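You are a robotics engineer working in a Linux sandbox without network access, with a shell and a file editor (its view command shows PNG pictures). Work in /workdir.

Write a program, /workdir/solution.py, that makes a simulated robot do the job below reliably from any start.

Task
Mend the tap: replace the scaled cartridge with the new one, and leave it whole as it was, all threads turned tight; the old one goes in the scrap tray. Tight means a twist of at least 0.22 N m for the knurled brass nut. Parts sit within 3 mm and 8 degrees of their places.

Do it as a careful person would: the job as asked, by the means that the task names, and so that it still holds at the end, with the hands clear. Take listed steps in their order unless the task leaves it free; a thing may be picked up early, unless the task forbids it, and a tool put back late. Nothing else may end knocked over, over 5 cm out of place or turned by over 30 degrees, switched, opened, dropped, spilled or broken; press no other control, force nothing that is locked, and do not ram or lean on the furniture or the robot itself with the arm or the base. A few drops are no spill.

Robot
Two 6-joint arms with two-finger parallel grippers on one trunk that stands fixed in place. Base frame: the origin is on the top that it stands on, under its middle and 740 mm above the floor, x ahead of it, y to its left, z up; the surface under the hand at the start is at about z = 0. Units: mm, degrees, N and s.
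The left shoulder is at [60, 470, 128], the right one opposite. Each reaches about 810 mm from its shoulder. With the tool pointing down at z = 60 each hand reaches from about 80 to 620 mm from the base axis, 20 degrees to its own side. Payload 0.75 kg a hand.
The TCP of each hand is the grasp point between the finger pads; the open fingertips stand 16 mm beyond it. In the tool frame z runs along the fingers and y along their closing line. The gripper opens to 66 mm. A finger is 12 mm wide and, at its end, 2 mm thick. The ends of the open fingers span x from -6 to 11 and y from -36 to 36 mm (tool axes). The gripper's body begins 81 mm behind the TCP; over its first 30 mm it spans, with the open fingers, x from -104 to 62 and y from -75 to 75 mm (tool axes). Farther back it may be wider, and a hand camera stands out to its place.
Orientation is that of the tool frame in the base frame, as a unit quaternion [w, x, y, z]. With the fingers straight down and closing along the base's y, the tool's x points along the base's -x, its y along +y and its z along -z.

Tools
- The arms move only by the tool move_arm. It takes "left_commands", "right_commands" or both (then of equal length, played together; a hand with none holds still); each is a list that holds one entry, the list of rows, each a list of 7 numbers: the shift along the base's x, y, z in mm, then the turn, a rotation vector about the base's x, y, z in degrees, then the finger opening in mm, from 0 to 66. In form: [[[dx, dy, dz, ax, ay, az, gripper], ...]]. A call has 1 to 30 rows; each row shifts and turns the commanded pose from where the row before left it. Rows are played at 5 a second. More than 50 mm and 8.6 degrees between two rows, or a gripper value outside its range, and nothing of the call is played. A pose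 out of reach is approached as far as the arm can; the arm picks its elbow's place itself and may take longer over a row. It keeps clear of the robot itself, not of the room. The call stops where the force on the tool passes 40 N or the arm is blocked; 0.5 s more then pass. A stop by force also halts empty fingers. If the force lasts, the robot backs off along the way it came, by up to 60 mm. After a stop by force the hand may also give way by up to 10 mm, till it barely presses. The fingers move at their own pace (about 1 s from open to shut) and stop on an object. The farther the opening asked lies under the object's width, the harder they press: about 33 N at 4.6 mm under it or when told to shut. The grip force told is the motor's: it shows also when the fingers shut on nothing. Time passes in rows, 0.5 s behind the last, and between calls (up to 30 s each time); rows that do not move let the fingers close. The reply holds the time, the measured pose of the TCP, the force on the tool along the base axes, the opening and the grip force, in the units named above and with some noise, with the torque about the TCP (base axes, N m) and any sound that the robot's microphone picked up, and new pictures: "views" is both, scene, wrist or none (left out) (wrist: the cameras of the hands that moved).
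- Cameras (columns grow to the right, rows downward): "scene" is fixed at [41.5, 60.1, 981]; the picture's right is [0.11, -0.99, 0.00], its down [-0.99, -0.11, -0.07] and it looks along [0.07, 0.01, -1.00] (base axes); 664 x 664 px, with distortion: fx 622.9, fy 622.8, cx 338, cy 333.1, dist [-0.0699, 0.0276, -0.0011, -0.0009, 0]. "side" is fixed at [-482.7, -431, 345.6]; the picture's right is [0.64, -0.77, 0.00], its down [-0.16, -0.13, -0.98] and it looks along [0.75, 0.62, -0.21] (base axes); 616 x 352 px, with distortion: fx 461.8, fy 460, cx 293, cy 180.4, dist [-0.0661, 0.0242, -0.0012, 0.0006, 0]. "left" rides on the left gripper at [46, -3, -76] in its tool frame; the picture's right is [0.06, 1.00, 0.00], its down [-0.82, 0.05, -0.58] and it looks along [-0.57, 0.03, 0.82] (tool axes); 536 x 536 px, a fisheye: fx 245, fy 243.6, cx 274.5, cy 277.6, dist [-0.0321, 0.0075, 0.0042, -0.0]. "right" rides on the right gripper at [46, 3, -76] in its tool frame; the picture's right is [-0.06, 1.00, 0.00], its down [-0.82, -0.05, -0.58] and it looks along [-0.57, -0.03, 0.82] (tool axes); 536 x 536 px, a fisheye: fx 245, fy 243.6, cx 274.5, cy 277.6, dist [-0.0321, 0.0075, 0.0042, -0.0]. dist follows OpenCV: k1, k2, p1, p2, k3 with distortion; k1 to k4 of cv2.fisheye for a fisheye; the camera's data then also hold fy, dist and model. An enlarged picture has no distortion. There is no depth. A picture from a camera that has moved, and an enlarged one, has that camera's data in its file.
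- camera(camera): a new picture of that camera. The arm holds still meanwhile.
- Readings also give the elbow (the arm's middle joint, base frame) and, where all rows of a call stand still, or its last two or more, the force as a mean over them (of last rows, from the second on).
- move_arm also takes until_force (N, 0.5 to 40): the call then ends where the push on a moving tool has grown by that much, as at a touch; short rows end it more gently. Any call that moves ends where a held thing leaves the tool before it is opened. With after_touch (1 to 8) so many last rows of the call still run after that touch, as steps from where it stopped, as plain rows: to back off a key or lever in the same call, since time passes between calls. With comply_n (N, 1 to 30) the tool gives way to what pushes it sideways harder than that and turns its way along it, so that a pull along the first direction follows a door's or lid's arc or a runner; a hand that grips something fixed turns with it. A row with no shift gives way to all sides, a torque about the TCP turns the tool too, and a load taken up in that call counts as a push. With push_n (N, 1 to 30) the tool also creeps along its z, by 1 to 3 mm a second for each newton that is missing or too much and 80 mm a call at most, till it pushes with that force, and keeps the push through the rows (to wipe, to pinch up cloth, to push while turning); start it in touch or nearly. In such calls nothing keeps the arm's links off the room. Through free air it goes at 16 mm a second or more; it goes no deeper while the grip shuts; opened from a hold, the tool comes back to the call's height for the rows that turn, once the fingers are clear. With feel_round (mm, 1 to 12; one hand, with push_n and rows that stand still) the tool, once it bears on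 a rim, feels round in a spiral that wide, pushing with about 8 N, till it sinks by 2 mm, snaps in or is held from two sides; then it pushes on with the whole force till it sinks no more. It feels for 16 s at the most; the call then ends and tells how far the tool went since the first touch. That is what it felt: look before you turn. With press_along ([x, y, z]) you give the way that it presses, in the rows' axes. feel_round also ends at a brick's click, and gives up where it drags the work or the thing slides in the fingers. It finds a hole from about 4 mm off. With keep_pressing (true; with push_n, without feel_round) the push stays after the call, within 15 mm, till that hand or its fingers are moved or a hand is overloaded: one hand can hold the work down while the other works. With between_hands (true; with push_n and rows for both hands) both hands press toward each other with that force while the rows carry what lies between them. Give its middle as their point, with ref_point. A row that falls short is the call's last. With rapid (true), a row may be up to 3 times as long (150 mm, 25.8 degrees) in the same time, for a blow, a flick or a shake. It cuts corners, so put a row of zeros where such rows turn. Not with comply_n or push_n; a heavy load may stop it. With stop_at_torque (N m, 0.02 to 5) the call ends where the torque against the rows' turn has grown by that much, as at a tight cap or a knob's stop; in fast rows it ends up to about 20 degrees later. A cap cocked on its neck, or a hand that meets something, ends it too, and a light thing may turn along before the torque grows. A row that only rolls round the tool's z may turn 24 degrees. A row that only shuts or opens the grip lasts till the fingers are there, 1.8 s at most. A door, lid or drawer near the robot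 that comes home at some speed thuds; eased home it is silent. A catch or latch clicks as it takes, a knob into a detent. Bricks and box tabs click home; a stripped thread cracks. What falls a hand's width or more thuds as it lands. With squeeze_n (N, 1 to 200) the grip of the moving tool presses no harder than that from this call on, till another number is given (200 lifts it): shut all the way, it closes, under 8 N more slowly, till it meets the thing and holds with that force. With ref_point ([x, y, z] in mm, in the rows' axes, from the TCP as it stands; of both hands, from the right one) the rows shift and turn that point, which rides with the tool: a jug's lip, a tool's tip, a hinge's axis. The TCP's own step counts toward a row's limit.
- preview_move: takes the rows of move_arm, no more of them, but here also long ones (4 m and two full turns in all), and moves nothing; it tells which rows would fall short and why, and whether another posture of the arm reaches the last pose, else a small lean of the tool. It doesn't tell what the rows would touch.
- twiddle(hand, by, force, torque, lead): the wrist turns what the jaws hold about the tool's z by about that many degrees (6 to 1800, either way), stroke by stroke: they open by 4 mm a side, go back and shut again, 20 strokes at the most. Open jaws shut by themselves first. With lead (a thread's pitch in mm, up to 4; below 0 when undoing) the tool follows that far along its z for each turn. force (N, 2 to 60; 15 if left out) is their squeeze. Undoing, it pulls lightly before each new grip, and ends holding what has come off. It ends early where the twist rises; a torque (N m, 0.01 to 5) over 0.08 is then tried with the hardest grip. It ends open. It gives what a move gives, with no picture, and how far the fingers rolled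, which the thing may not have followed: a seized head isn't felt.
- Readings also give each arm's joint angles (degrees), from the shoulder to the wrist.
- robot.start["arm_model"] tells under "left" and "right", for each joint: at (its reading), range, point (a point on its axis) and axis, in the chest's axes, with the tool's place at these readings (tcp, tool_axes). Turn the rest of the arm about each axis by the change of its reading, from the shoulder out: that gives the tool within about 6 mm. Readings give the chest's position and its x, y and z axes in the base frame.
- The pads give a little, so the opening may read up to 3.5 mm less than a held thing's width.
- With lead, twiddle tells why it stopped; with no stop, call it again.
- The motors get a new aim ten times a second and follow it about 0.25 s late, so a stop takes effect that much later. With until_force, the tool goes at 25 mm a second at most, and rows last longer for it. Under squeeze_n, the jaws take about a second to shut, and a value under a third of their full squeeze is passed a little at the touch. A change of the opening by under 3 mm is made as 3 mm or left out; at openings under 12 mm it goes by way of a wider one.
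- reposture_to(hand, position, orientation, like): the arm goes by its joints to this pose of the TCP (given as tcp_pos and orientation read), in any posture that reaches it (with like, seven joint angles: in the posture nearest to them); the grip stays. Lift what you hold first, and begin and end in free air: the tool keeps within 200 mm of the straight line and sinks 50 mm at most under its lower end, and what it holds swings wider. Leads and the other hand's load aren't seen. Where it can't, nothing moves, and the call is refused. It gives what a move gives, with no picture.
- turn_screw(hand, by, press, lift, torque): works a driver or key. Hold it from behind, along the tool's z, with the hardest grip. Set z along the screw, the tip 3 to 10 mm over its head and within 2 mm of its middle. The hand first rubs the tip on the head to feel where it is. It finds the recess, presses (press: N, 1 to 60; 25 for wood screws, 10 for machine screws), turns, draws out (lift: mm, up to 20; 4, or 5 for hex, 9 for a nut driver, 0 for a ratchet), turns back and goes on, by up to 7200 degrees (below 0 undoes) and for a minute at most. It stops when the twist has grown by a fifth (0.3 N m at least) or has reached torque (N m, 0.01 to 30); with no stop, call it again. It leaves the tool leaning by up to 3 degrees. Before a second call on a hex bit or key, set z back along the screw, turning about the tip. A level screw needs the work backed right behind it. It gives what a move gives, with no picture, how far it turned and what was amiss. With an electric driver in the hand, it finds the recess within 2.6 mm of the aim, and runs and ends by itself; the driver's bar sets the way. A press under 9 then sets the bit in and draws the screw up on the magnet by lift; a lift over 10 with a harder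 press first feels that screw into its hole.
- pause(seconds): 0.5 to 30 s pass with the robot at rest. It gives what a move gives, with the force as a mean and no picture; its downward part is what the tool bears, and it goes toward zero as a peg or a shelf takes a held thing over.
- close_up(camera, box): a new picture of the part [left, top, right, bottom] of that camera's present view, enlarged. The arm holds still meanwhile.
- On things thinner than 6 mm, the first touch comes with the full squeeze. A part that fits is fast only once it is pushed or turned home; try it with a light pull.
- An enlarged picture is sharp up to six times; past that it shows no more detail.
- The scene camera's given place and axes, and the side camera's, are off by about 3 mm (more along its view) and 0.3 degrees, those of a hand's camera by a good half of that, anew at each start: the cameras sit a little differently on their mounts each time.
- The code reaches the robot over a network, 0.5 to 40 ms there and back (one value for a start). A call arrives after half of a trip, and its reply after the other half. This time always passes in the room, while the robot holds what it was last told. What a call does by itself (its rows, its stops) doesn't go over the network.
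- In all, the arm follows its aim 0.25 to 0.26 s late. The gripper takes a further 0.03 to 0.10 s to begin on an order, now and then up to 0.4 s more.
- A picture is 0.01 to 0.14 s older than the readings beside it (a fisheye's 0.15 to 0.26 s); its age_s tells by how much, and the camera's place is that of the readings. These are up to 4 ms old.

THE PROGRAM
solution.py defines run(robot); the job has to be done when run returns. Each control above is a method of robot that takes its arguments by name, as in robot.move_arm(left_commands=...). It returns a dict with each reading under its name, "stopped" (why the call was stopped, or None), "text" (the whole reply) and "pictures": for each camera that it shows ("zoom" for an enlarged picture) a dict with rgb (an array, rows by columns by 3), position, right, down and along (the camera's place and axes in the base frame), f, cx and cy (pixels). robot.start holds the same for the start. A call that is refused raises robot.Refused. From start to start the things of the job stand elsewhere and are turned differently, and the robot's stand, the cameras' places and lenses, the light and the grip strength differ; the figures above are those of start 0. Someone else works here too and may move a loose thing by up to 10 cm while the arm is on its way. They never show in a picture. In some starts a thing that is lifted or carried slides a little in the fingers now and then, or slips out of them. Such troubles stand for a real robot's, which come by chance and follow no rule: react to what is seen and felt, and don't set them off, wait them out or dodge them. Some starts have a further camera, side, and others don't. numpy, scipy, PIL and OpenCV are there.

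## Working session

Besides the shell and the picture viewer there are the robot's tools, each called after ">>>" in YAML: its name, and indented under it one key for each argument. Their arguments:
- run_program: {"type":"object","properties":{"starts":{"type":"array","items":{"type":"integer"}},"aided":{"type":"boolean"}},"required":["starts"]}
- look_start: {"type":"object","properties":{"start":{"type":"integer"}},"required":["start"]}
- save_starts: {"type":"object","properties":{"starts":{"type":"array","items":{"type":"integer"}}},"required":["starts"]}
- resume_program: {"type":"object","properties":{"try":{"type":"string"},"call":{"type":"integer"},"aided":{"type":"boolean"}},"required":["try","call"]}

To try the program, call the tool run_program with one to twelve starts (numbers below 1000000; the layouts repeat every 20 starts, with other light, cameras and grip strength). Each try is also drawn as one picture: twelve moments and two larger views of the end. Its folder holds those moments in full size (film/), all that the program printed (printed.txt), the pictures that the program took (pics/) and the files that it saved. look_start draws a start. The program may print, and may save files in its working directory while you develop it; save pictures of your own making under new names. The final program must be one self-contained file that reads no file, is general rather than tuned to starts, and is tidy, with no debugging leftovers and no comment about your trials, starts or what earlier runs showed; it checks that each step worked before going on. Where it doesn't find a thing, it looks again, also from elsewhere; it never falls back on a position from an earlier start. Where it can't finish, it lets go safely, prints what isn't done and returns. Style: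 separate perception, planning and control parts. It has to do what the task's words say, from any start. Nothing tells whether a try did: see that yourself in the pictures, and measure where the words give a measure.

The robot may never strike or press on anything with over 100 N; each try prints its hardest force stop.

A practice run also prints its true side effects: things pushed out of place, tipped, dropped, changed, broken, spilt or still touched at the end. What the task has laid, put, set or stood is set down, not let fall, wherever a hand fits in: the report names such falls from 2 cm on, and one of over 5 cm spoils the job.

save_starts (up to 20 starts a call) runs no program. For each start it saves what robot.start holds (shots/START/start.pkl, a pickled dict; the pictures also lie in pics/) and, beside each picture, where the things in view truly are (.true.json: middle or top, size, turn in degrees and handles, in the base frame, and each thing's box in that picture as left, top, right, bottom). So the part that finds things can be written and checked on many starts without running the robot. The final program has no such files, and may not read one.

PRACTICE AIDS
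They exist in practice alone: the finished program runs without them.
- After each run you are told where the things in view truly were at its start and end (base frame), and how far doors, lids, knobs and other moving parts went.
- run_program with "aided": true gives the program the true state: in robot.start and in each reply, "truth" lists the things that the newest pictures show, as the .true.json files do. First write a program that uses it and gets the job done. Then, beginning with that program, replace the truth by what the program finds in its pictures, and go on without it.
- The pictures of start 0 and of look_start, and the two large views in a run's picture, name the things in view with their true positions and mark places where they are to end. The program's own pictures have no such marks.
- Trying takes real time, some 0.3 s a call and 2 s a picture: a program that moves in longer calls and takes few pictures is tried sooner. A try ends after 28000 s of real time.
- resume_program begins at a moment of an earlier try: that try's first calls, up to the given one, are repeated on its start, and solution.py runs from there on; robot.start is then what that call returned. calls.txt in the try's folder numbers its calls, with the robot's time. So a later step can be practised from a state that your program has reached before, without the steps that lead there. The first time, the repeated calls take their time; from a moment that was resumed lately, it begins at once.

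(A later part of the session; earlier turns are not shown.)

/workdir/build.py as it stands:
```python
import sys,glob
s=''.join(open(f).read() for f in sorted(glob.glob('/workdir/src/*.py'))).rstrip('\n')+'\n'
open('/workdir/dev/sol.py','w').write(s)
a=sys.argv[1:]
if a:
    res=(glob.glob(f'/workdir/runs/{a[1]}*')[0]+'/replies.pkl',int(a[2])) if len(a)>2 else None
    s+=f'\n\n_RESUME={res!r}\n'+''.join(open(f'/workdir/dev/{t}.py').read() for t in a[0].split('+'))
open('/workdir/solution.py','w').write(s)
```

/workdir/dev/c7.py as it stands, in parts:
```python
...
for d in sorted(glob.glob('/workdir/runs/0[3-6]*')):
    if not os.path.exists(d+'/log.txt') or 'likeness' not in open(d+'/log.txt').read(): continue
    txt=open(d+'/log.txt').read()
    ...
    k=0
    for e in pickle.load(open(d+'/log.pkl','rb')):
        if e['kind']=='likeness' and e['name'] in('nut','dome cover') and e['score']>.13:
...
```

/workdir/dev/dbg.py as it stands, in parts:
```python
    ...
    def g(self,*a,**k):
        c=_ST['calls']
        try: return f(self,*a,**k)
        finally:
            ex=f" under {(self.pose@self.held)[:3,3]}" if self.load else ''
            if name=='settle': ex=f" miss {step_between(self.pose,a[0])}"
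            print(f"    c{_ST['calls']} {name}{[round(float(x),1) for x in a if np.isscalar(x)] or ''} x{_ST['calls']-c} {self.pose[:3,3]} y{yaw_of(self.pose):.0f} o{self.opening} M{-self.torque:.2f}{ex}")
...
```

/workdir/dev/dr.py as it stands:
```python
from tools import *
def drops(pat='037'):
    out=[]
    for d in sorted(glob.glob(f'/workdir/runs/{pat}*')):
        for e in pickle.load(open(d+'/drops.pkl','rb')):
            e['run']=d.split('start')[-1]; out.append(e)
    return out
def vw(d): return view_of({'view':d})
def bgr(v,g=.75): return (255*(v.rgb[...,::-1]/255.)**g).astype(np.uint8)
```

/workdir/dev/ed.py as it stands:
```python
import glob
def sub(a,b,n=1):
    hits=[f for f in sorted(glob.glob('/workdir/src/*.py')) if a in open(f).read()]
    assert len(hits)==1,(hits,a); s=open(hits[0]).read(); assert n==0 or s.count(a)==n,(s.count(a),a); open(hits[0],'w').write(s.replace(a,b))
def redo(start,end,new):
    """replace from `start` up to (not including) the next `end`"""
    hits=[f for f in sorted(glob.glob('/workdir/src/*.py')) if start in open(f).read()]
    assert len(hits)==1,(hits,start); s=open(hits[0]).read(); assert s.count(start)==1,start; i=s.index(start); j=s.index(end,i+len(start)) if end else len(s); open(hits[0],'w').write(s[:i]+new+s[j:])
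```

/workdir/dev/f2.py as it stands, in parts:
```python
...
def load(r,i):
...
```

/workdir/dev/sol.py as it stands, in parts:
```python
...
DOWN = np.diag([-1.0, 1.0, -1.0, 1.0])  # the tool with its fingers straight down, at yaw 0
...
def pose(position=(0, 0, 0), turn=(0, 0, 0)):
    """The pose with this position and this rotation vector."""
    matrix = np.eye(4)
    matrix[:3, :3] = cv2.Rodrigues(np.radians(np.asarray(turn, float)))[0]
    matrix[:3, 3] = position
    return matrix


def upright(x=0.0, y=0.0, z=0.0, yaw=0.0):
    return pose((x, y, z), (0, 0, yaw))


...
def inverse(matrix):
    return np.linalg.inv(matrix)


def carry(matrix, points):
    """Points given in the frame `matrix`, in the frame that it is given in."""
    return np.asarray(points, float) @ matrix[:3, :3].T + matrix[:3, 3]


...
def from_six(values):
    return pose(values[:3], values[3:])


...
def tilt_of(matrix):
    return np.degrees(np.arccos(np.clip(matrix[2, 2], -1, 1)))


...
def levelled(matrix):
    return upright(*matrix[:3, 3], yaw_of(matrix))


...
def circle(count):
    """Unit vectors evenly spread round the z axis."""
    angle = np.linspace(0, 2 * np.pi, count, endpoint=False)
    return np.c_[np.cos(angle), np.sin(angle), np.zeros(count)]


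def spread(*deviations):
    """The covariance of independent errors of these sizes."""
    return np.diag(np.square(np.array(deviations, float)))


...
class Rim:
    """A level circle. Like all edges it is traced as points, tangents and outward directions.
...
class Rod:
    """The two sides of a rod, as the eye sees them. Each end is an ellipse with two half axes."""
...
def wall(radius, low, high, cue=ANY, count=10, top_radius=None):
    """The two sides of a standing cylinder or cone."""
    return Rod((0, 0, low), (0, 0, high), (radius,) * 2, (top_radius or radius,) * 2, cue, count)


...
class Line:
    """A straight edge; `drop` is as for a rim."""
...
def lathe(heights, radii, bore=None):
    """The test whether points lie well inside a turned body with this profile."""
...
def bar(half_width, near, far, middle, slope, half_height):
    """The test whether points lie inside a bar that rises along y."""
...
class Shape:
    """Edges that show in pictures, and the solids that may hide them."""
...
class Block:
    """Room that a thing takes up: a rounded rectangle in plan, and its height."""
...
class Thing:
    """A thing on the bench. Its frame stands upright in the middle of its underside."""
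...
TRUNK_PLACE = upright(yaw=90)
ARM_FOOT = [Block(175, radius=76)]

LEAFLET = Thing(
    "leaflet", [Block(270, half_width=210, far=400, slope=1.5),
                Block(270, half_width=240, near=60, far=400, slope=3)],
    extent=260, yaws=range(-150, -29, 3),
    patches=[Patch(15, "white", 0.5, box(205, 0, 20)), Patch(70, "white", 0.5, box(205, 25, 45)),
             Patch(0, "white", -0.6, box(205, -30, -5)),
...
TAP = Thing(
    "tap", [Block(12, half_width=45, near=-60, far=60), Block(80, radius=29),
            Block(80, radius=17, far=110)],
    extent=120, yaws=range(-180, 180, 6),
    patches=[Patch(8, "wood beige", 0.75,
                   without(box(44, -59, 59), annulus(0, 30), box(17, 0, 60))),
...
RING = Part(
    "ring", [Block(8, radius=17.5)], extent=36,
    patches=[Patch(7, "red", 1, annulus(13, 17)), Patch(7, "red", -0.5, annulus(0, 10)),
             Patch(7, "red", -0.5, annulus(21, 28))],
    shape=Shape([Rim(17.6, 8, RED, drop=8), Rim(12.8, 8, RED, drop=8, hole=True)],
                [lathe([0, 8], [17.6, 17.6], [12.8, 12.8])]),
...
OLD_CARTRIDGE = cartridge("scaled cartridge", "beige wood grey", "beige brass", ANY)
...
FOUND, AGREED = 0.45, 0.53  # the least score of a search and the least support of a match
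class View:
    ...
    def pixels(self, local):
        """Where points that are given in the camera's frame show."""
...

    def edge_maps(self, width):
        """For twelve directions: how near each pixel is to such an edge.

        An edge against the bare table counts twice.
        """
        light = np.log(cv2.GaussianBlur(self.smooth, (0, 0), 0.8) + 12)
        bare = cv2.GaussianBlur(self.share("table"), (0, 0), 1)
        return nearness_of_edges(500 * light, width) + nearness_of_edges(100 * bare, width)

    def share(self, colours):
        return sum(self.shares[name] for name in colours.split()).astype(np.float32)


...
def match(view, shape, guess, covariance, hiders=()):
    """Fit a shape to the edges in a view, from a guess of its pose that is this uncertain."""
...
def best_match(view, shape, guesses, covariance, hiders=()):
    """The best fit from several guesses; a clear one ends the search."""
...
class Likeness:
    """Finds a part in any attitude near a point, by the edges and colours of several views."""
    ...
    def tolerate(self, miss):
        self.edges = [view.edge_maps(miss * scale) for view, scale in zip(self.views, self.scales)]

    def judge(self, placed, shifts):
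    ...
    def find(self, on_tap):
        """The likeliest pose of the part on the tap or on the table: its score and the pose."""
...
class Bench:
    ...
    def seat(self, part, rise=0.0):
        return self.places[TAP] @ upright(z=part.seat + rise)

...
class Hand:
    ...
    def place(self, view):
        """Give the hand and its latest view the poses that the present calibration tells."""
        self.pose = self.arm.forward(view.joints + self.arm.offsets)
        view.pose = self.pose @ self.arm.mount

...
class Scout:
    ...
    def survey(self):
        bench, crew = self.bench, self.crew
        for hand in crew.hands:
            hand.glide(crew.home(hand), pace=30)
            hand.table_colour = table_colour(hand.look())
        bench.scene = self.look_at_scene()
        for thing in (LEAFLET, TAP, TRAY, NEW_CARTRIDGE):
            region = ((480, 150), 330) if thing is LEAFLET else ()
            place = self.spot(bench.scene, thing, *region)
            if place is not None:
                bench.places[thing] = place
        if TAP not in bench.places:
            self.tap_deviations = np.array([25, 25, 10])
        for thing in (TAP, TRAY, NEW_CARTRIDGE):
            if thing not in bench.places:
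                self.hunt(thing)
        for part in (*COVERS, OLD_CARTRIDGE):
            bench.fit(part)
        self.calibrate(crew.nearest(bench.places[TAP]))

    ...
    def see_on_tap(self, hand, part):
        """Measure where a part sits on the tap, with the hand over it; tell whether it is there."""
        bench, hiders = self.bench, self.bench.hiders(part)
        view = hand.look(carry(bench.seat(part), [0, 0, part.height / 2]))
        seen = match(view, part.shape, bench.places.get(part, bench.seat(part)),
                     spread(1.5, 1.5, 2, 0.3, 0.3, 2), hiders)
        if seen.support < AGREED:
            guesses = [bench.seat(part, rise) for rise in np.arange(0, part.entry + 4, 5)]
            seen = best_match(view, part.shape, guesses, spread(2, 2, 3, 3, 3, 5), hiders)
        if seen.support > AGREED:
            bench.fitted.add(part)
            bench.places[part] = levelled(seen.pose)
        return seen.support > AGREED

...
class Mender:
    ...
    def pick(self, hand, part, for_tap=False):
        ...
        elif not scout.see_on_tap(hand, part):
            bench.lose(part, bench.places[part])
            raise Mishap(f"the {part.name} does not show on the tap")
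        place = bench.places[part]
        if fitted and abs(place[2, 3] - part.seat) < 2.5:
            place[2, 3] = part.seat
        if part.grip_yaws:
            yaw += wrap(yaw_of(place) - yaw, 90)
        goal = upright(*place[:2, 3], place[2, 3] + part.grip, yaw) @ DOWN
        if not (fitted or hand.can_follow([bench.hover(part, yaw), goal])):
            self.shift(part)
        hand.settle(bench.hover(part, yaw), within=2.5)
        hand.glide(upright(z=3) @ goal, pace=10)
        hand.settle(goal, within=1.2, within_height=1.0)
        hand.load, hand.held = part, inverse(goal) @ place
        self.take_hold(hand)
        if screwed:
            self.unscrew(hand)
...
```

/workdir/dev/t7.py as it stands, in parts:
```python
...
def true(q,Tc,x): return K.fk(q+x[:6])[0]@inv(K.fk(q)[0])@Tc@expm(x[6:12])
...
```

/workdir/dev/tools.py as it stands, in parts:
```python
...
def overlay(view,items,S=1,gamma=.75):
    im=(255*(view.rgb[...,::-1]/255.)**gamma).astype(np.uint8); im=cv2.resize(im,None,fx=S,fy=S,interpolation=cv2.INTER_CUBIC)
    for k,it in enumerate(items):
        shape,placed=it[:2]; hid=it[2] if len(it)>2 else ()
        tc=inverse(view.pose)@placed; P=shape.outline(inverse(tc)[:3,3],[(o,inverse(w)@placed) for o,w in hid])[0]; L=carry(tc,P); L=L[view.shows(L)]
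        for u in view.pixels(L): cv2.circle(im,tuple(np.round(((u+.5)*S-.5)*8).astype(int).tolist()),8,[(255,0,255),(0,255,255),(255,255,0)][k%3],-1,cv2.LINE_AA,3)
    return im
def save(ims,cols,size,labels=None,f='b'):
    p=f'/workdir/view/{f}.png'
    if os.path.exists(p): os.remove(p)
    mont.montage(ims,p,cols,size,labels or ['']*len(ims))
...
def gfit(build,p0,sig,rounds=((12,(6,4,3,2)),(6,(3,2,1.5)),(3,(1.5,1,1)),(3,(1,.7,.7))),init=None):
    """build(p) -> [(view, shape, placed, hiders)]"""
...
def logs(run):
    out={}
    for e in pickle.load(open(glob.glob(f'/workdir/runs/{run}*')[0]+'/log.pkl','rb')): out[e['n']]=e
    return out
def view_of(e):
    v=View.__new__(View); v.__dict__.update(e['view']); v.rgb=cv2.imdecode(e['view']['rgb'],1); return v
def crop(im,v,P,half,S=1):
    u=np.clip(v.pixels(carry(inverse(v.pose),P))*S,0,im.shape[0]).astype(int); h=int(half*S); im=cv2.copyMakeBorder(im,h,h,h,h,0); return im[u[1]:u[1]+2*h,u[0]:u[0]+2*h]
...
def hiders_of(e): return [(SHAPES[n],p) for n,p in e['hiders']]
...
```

View /workdir/view/b.png

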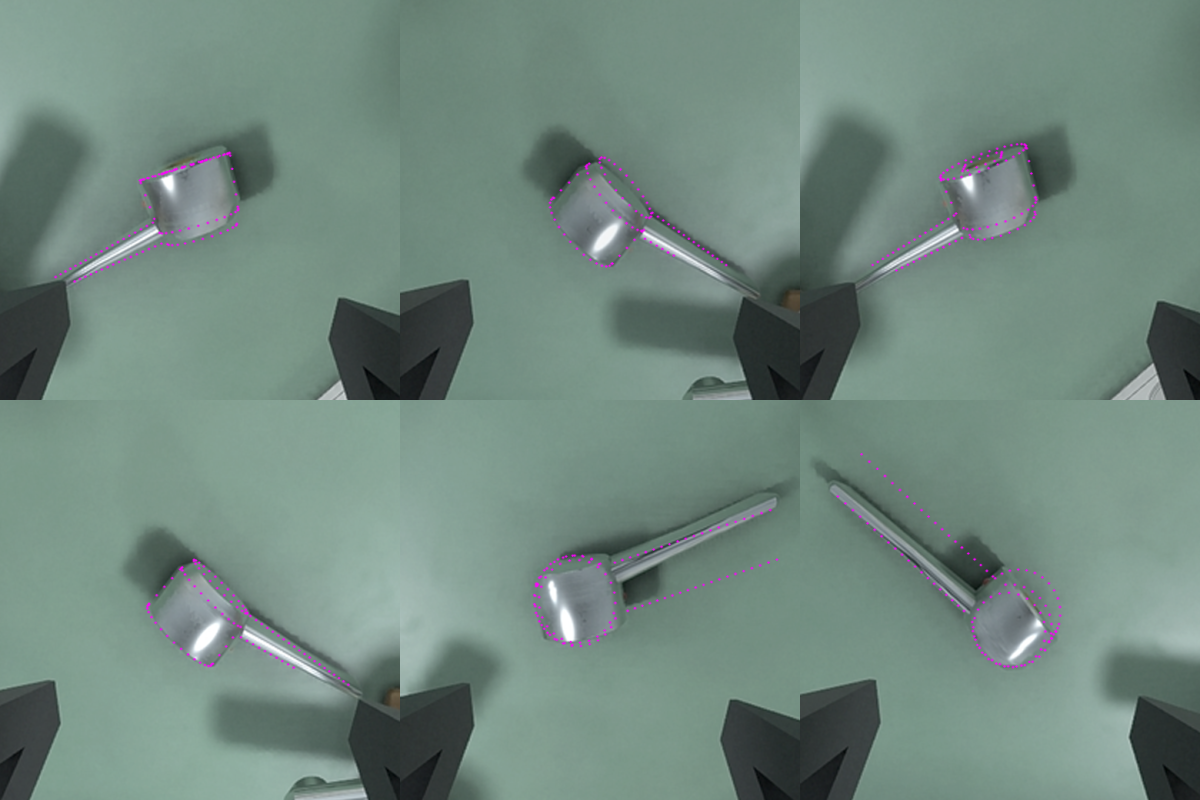

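```bash
cd /workdir/dev; cat > e.py <<'EOF'
from ed import *
sub('''    def edge_maps(self, width):
        """For twelve directions: how near each pixel is to such an edge.

        An edge against the bare table counts twice.
        """''','''    def edge_maps(self, width, ground):
        """For twelve directions: how near each pixel is to such an edge.

        An edge against the colours of the ground counts twice.
        """''')
sub('''cv2.GaussianBlur(self.share("table"), (0, 0), 1)''','''cv2.GaussianBlur(self.share(ground), (0, 0), 1)''')
sub('''        self.edges = [view.edge_maps(miss * scale) for view, scale in zip(self.views, self.scales)]
''','''        ground = "table" if self.part is RING else "table red"  # the tray is red, as the ring is
        self.edges = [view.edge_maps(miss * scale, ground)
                      for view, scale in zip(self.views, self.scales)]
''')
sub('''        seen = match(view, part.shape, bench.places.get(part, bench.seat(part)),
                     spread(1.5, 1.5, 2, 0.3, 0.3, 2), hiders)
        if seen.support < AGREED:
            guesses = [bench.seat(part, rise) for rise in np.arange(0, part.entry + 4, 5)]
            seen = best_match(view, part.shape, guesses, spread(2, 2, 3, 3, 3, 5), hiders)
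        if seen.support > AGREED:
            bench.fitted.add(part)
            bench.places[part] = levelled(seen.pose)
''','''        known = bench.places.get(part, bench.seat(part))
        seen = match(view, part.shape, known, spread(1.5, 1.5, 2, 0.3, 0.3, 2), hiders)
        if seen.support < AGREED:
            guesses = [known, *(bench.seat(part, rise) for rise in np.arange(0, part.entry + 4, 5))]
            seen = best_match(view, part.shape, guesses, spread(2, 2, 3, 3, 3, 5), hiders)
        if seen.support > AGREED:
            bench.fitted.add(part)
            bench.places[part] = seen.pose if tilt_of(seen.pose) > 7 else levelled(seen.pose)
''')
sub('''        goal = upright(*place[:2, 3], place[2, 3] + part.grip, yaw) @ DOWN
''','''        xy = carry(place, [0, 0, min(part.grip, part.height)])[:2]
        goal = upright(*xy, place[2, 3] + part.grip, yaw) @ DOWN
''')
sub('''ARM_FOOT = [''','''WALL = Thing("wall", [Block(800, half_width=2000, far=2000)])
ARM_FOOT = [''')
sub('''        if TAP not in bench.places:
            self.tap_deviations''','''        if LEAFLET in bench.places:  # how much room there is behind it does not show
            back = carry(bench.places[LEAFLET], [(-210, 130, 0), (210, 130, 0)])[:, 0].max()
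            bench.places[WALL] = upright(x=back, yaw=-90)
        if TAP not in bench.places:
            self.tap_deviations''')
EOF
python e.py; cd ..; awk 'length>100' src/*.py; python build.py; cd dev; cat > c9.py <<'EOF'
from dr import *
ims=[]
for d in sorted(glob.glob('/workdir/runs/06[56]*'))[:20]:
    L=pickle.load(open(d+'/log.pkl','rb')); e=L[0]; v=view_of(e)
    if e['name']!='leaflet': continue
    back=carry(e['pose'],[(-210,130,0),(210,130,0)])[:,0].max(); im=bgr(v).copy()
    for y in range(-600,601,15):
        u=v.pixels(carry(inverse(v.pose),[back,y,0])); cv2.circle(im,tuple(u.astype(int).tolist()),3,(255,0,255),-1)
    cv2.putText(im,f'{back:.0f}',(10,650),0,2,(0,255,255),3); ims.append(im)
save(ims,5,240)
L=logs('069_start8'); e=[e for e in L.values() if e['kind']=='likeness'][0]
s,P=Likeness([vw(v) for v in e['views']],OLD_CARTRIDGE,e['point'],hiders_of(e)).find(False); print(s,carry(P,OLD_CARTRIDGE.middle),tilt_of(P))
EOF
python c9.py
```

```text
0.25043621913944836 [ 268.29 -157.88   18.14] 88.60161708367642
```

View /workdir/view/b.png

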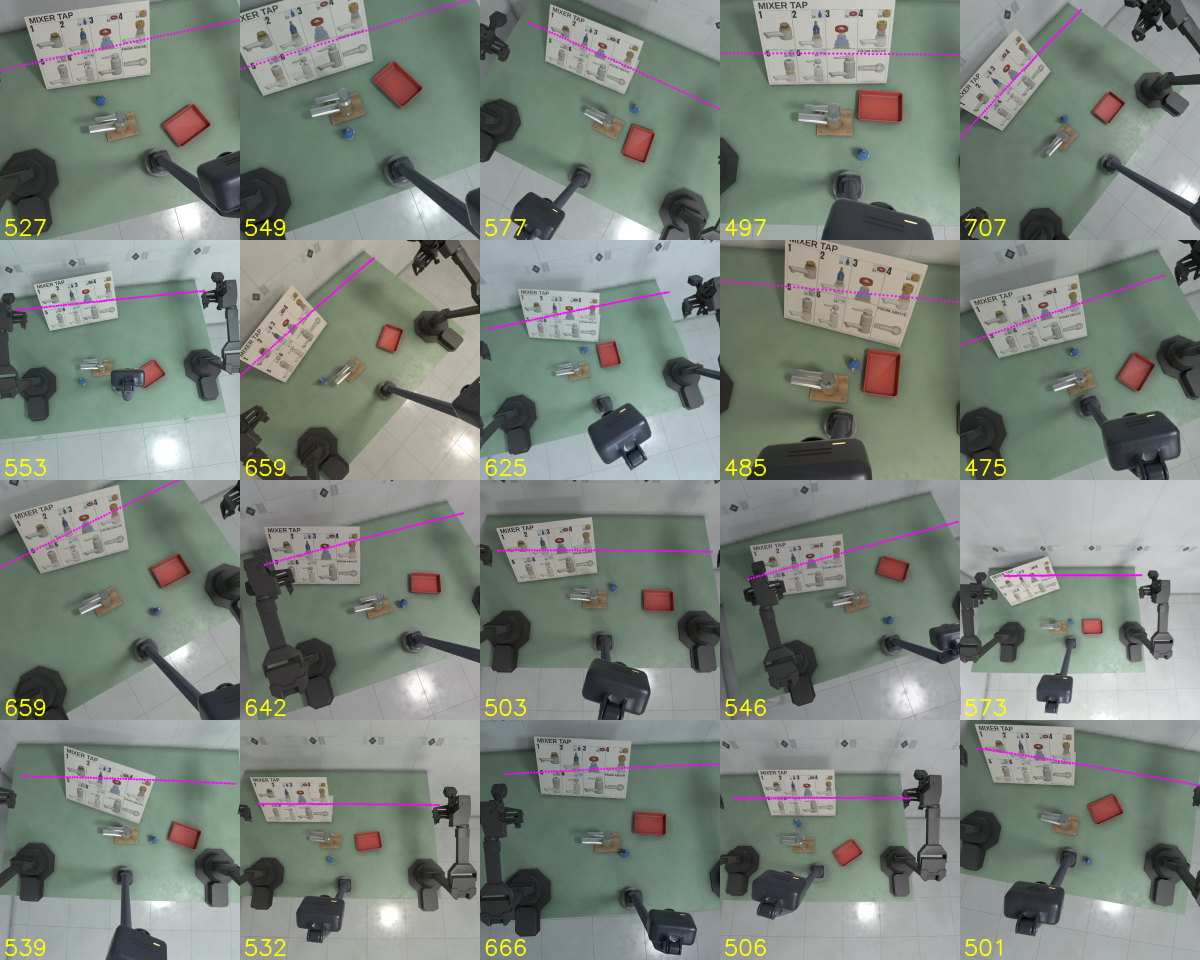

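```bash
cd /workdir/dev; python - <<'EOF'
from ed import *
sub("[(-210, 130, 0), (210, 130, 0)]","[(-210, 160, 0), (210, 160, 0)]")
EOF
cd ..; python build.py; cd dev; cat > c7.py <<'EOF'
from dr import *
out=[]
for d in sorted(glob.glob('/workdir/runs/0[4-6]*')):
    if not os.path.exists(d+'/log.txt') or 'likeness lever' not in open(d+'/log.txt').read(): continue
    for e in pickle.load(open(d+'/log.pkl','rb')):
        if e['kind']=='likeness' and e['name']=='lever' and e['score']>.1 and e['point'][2]<60:
            e['id']=os.path.basename(d)[:3]+'.'+d.split('start')[-1]+'#'+str(e['n']); out.append(e)
pickle.dump(out,open('/tmp/lever.pkl','wb'))
print([(i,e['id'],round(float(e['score']),2),round(tilt_of(e['pose']))) for i,e in enumerate(out)])
EOF
python c7.py; grep -h '"size"' -A0 ../shots/0/pics/000_scene.true.json | head -1 | cut -c1-100; python - <<'EOF'
import json
for t in json.load(open('/workdir/shots/0/pics/000_scene.true.json'))['things']:
    if 'lever' in t['name']: print(t)
EOF
```

```text
[(0, '040.11#113', 0.14, 89), (1, '040.11#115', 0.11, 88), (2, '040.11#117', 0.27, 172), (3, '040.11#119', 0.14, 88), (4, '040.11#124', 0.28, 172), (5, '040.11#126', 0.16, 90), (6, '040.11#127', 0.11, 59), (7, '040.11#130', 0.17, 3), (8, '040.11#131', 0.19, 118), (9, '040.2#116', 0.25, 5), (10, '040.5#14', 0.13, 8), (11, '040.5#21', 0.19, 15), (12, '042.43#14', 0.11, 166), (13, '042.43#16', 0.11, 172), (14, '042.43#21', 0.17, 172), (15, '042.43#26', 0.16, 177), (16, '042.43#28', 0.11, 86), (17, '042.43#30', 0.1, 86), (18, '042.43#36', 0.15, 168), (19, '042.43#38', 0.17, 171), (20, '042.43#43', 0.17, 171), (21, '042.43#48', 0.17, 174), (22, '042.43#50', 0.11, 87), (23, '042.43#55', 0.16, 170), (24, '042.43#61', 0.17, 172), (25, '042.43#63', 0.11, 87), (26, '042.43#65',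 0.15, 170), (27, '042.43#71', 0.15, 173), (28, '042.43#73', 0.1, 87), (29, '042.43#78', 0.14, 25), (30, '042.43#80', 0.18, 6), (31, '042.43#84', 0.14, 6), (32, '042.43#176', 0.14, 5), (33, '042.46#14', 0.18, 173), (34, '042.46#35', 0.16, 173), (35, '042.46#40', 0.16, 8), (36, '042.55#14', 0.13, 165), (37, '042.55#16', 0.15, 171), (38, '042.55#18', 0.15, 173), (39, '042.55#23', 0.13, 172), (40, '042.55#30', 0.1, 8), (41, '042.55#160', 0.12, 4), (42, '043.43#14', 0.11, 166), (43, '043.43#16', 0.11, 172), (44, '043.43#27', 0.13, 2), (45, '044.60#14', 0.16, 163), (46, '044.60#31', 0.14, 160), (47, '044.60#41', 0.15, 159), (48, '044.60#51', 0.15, 162), (49, '044.60#61', 0.16, 172), (50, '044.60#71', 0.15, 162), (51, '044.60#81', 0.14, 163), (52, '044.60#91', 0.14, 160), (53, '044.60#101', 0.14, 170), (54, '044.61#14', 0.15, 174), (55, '044.61#16', 0.16, 169), (56, '044.61#20', 0.1, 18), (57, '044.62#14', 0.16, 171), (58, '044.62#16', 0.17, 171), (59, '044.62#18', 0.16, 173), (60, '044.62#20', 0.17, 171), (61, '044.62#24', 0.11, 10), (62, '044.62#28', 0.13, 2), (63, '044.65#14', 0.15, 7), (64, '044.67#21', 0.12, 170), (65, '044.67#25', 0.14, 20), (66, '045.60#14', 0.34, 1), (67, '045.62#14', 0.28, 172), (68, '045.62#16', 0.4, 172), (69, '045.62#18', 0.16, 11), (70, '045.62#22', 0.19, 90), (71, '045.62#24', 0.43, 174), (72, '045.62#26', 0.21, 92), (73, '045.62#28', 0.42, 1), (74, '045.63#14', 0.24, 98), (75, '045.63#16', 0.42, 2), (76, '045.64#14', 0.24, 170), (77, '045.64#16', 0.26, 90), (78, '045.64#18', 0.41, 173), (79, '045.64#20', 0.41, 173), (80, '045.64#22', 0.17, 103), (81, '045.64#24', 0.37, 1), (82, '045.65#14', 0.4, 4), (83, '045.66#19', 0.21, 81), (84, '045.66#21', 0.39, 3), (85, '046.72#100', 0.4, 7), (86, '050.101#33', 0.13, 161), (87, '050.101#34', 0.11, 124), (88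, '050.101#35', 0.14, 100), (89, '050.101#37', 0.21, 84), (90, '050.101#38', 0.17, 109), (91, '050.101#39', 0.12, 153), (92, '050.101#41', 0.1, 102), (93, '050.101#42', 0.14, 101), (94, '050.101#46', 0.15, 100), (95, '050.101#49', 0.14, 160), (96, '050.101#52', 0.13, 160), (97, '050.101#53', 0.11, 84), (98, '050.101#54', 0.16, 101), (99, '050.101#57', 0.15, 95), (100, '050.101#60', 0.14, 164), (101, '050.101#61', 0.14, 102), (102, '050.101#62', 0.12, 154), (103, '050.101#63', 0.18, 84), (104, '050.101#66', 0.18, 82), (105, '050.101#68', 0.11, 120), (106, '050.101#69', 0.18, 82), (107, '050.101#71', 0.18, 61), (108, '050.101#72', 0.17, 86), (109, '053.105#166', 0.43, 1), (110, '053.34#19', 0.44, 2), (111, '054.126#116', 0.44, 5), (112, '056.141#31', 0.1, 158), (113, '056.141#32', 0.18, 63), (114, '056.141#42', 0.11, 166), (115, '056.141#43', 0.15, 85), (116, '060.165#123', 0.42, 6), (117, '062.20#149', 0.44, 1), (118, '062.21#48', 0.43, 168), (119, '062.21#50', 0.43, 167), (120, '062.21#52', 0.25, 88), (121, '062.21#54', 0.24, 88), (122, '062.21#56', 0.44, 4), (123, '062.25#163', 0.46, 3), (124, '062.29#18', 0.45, 5), (125, '062.29#128', 0.39, 4), (126, '062.32#142', 0.47, 4), (127, '062.32#146', 0.44, 8), (128, '064.21#48', 0.43, 168), (129, '064.21#50', 0.43, 167), (130, '064.21#52', 0.25, 88), (131, '064.21#54', 0.24, 88), (132, '064.21#56', 0.44, 4), (133, '064.21#157', 0.41, 4), (134, '066.205#96', 0.44, 7), (135, '069.1#107', 0.42, 171), (136, '069.1#109', 0.14, 82), (137, '069.1#117', 0.15, 92), (138, '069.1#122', 0.44, 171), (139, '069.1#124', 0.45, 170), (140, '069.1#126', 0.12, 12), (141, '069.1#131', 0.11, 86), (142, '069.1#132', 0.11, 76), (143, '069.1#134', 0.11, 136), (144, '069.10#169', 0.32, 26), (145, '069.10#171', 0.38, 1), (146, '069.3#141', 0.34, 169),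 (147, '069.3#143', 0.2, 83), (148, '069.3#145', 0.43, 1), (149, '069.6#179', 0.42, 7), (150, '069.6#192', 0.46, 177), (151, '069.6#194', 0.24, 90), (152, '069.6#196', 0.39, 2)]
{"time_s": 0.0, "things": [{"name": "cartridge", "centre": [201.0, -24.0, 43.0], "size": [35.0, 38.0
{'name': 'chrome tap lever', 'centre': [121.0, 82.0, 135.0], 'size': [40.0, 104.0, 37.0], 'yaw': -180.0, 'tilt': 0, 'foot_top_z': [117.0, 154.0], 'box': [284, 309, 364, 339]}
```

```bash
cd /workdir/dev; cat > c10.py <<'EOF'
from dr import *
E=pickle.load(open('/tmp/lever.pkl','rb'))
ids=[70,72,74,77,120,121,137,147,151,68,118,135,109,111]
def shape(p):
    r0,z1,r1,z2,r2,za,wa,ha,zb,wb,hb,ye,zm,wm,hm=p[:15]
    prof=[(0,r0),(z1,r1),(z2,r2)]
    edges=[Rim(r,z,count=30) for z,r in prof]+[wall(r0,1,z1-1,count=8,top_radius=r1)]
    edges+=[Rod((0,21,za),(0,50,zm),(wa,ha),(wm,hm),count=12),Rod((0,52,zm+(zb-zm)/16),(0,82,zb),(wm,hm),(wb,hb),count=12),Line((-5,ye,zb),(5,ye,zb),(0,1,0),count=4)]
    return Shape(edges,[lathe([0,z1,z2],[r0,r1,r2]),bar(8,12,84,19,.18,2.5)])
p0=np.array([19.5,22,18,27.7,16,22.9,9.8,4.8,34,9,2.6,84,28.2,9.4,3.7]); sig=[1,3,1,2,2,3,1,2,3,1,2,2,3,1,2]
V=[([vw(v) for v in E[i]['views']],E[i]['pose']) for i in ids]; n=len(p0)
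def build(p):
    s=shape(p); return [(v,s,g@from_six(p[n+12*k:n+12*k+6])@pose(p[n+12*k+6:n+12*k+9]*(j-.5)*2),()) for k,(vs,g) in enumerate(V) for j,v in enumerate(vs)]
p,sd=gfit(build,np.r_[p0,np.zeros(12*len(V))],np.r_[sig,np.tile([3,3,3,4,8,4,1,1,1,1,1,1],len(V))],((14,(8,6,4,3)),(10,(6,4,3,2)),(6,(3,2,1.5)),(3,(1.5,1,1)),(3,(1,.7,.7))))
print(p[:n],sd[:n])
B=build(p); save([crop(overlay(v,[(s,m)],2),v,carry(m,[0,28,15]),125,2) for v,s,m,h in B[:18:2]+B[18::4]],4,300)
EOF
time python c10.py
```

```text
edge support [0.53 0.62 0.62 0.35 0.63 0.66 0.53]
view support [0.76 0.58 0.57 0.68 0.45 0.51 0.5  0.5  0.39 0.54 0.39 0.47 0.46 0.61 0.73 0.53 0.49 0.4  0.73 0.65 0.71 0.66 0.66 0.66 0.66 0.7  0.66 0.67]
[19.74 26.49 15.91 26.49 15.88 23.08  9.89  3.51 35.35  9.34  2.46 85.46 28.64  8.3   3.38] [0.08 0.11 0.07 0.11 0.08 0.12 0.09 0.08 0.26 0.09 0.2  0.31 0.15 0.07 0.06]
real	0m6.428s
user	0m6.907s
sys	0m0.349s
```

View /workdir/view/b.png

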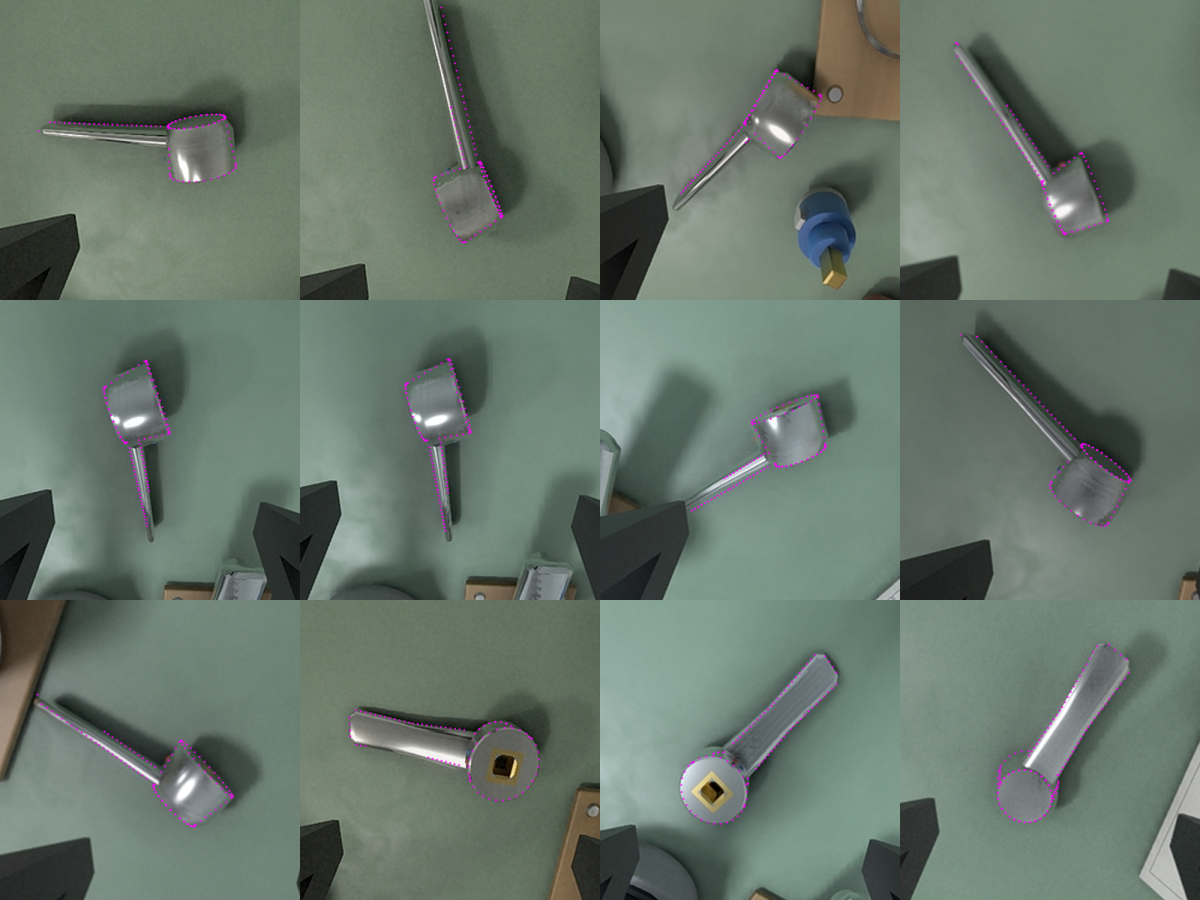

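```bash
cd /workdir; ls; ls src; wc -l src/*.py solution.py; diff -r src src_v56 | head -150
```

```text
build.py
dev
mont.py
pics
runs
shots
solution.py
src
src_v35
src_v37
src_v46
src_v51
src_v52
src_v53
src_v54
src_v55
src_v56
start0
view
a_head.py
c1_shapes.py
c2_things.py
d1_view.py
d2_lug.py
d3_fallen.py
e1_arm.py
e2_bench.py
e3_leaning.py
f1_hand.py
f2_crew.py
g1_scout.py
g2_job.py
   136 src/a_head.py
   227 src/c1_shapes.py
   145 src/c2_things.py
   244 src/d1_view.py
    28 src/d2_lug.py
   112 src/d3_fallen.py
   112 src/e1_arm.py
   268 src/e2_bench.py
   115 src/e3_leaning.py
   209 src/f1_hand.py
    61 src/f2_crew.py
   273 src/g1_scout.py
   434 src/g2_job.py
  2364 solution.py
  4728 total
diff -r src/c2_things.py src_v56/c2_things.py
5d4
< WALL = Thing("wall", [Block(800, half_width=2000, far=2000)])
diff -r src/d1_view.py src_v56/d1_view.py
78c78
<     def edge_maps(self, width, ground):
---
>     def edge_maps(self, width):
81c81
<         An edge against the colours of the ground counts twice.
---
>         An edge against the bare table counts twice.
84c84
<         bare = cv2.GaussianBlur(self.share(ground), (0, 0), 1)
---
>         bare = cv2.GaussianBlur(self.share("table"), (0, 0), 1)
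diff -r src/d3_fallen.py src_v56/d3_fallen.py
30,32c30
<         ground = "table" if self.part is RING else "table red"  # the tray is red, as the ring is
<         self.edges = [view.edge_maps(miss * scale, ground)
<                       for view, scale in zip(self.views, self.scales)]
---
>         self.edges = [view.edge_maps(miss * scale) for view, scale in zip(self.views, self.scales)]
diff -r src/g1_scout.py src_v56/g1_scout.py
71,73d70
<         if LEAFLET in bench.places:  # how much room there is behind it does not show
<             back = carry(bench.places[LEAFLET], [(-210, 160, 0), (210, 160, 0)])[:, 0].max()
<             bench.places[WALL] = upright(x=back, yaw=-90)
130,131c127,128
<         known = bench.places.get(part, bench.seat(part))
<         seen = match(view, part.shape, known, spread(1.5, 1.5, 2, 0.3, 0.3, 2), hiders)
---
>         seen = match(view, part.shape, bench.places.get(part, bench.seat(part)),
>                      spread(1.5, 1.5, 2, 0.3, 0.3, 2), hiders)
133c130
<             guesses = [known, *(bench.seat(part, rise) for rise in np.arange(0, part.entry + 4, 5))]
---
>             guesses = [bench.seat(part, rise) for rise in np.arange(0, part.entry + 4, 5)]
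137c134
<             bench.places[part] = seen.pose if tilt_of(seen.pose) > 7 else levelled(seen.pose)
---
>             bench.places[part] = levelled(seen.pose)
diff -r src/g2_job.py src_v56/g2_job.py
185,186c185
<         xy = carry(place, [0, 0, min(part.grip, part.height)])[:2]
<         goal = upright(*xy, place[2, 3] + part.grip, yaw) @ DOWN
---
>         goal = upright(*place[:2, 3], place[2, 3] + part.grip, yaw) @ DOWN
```

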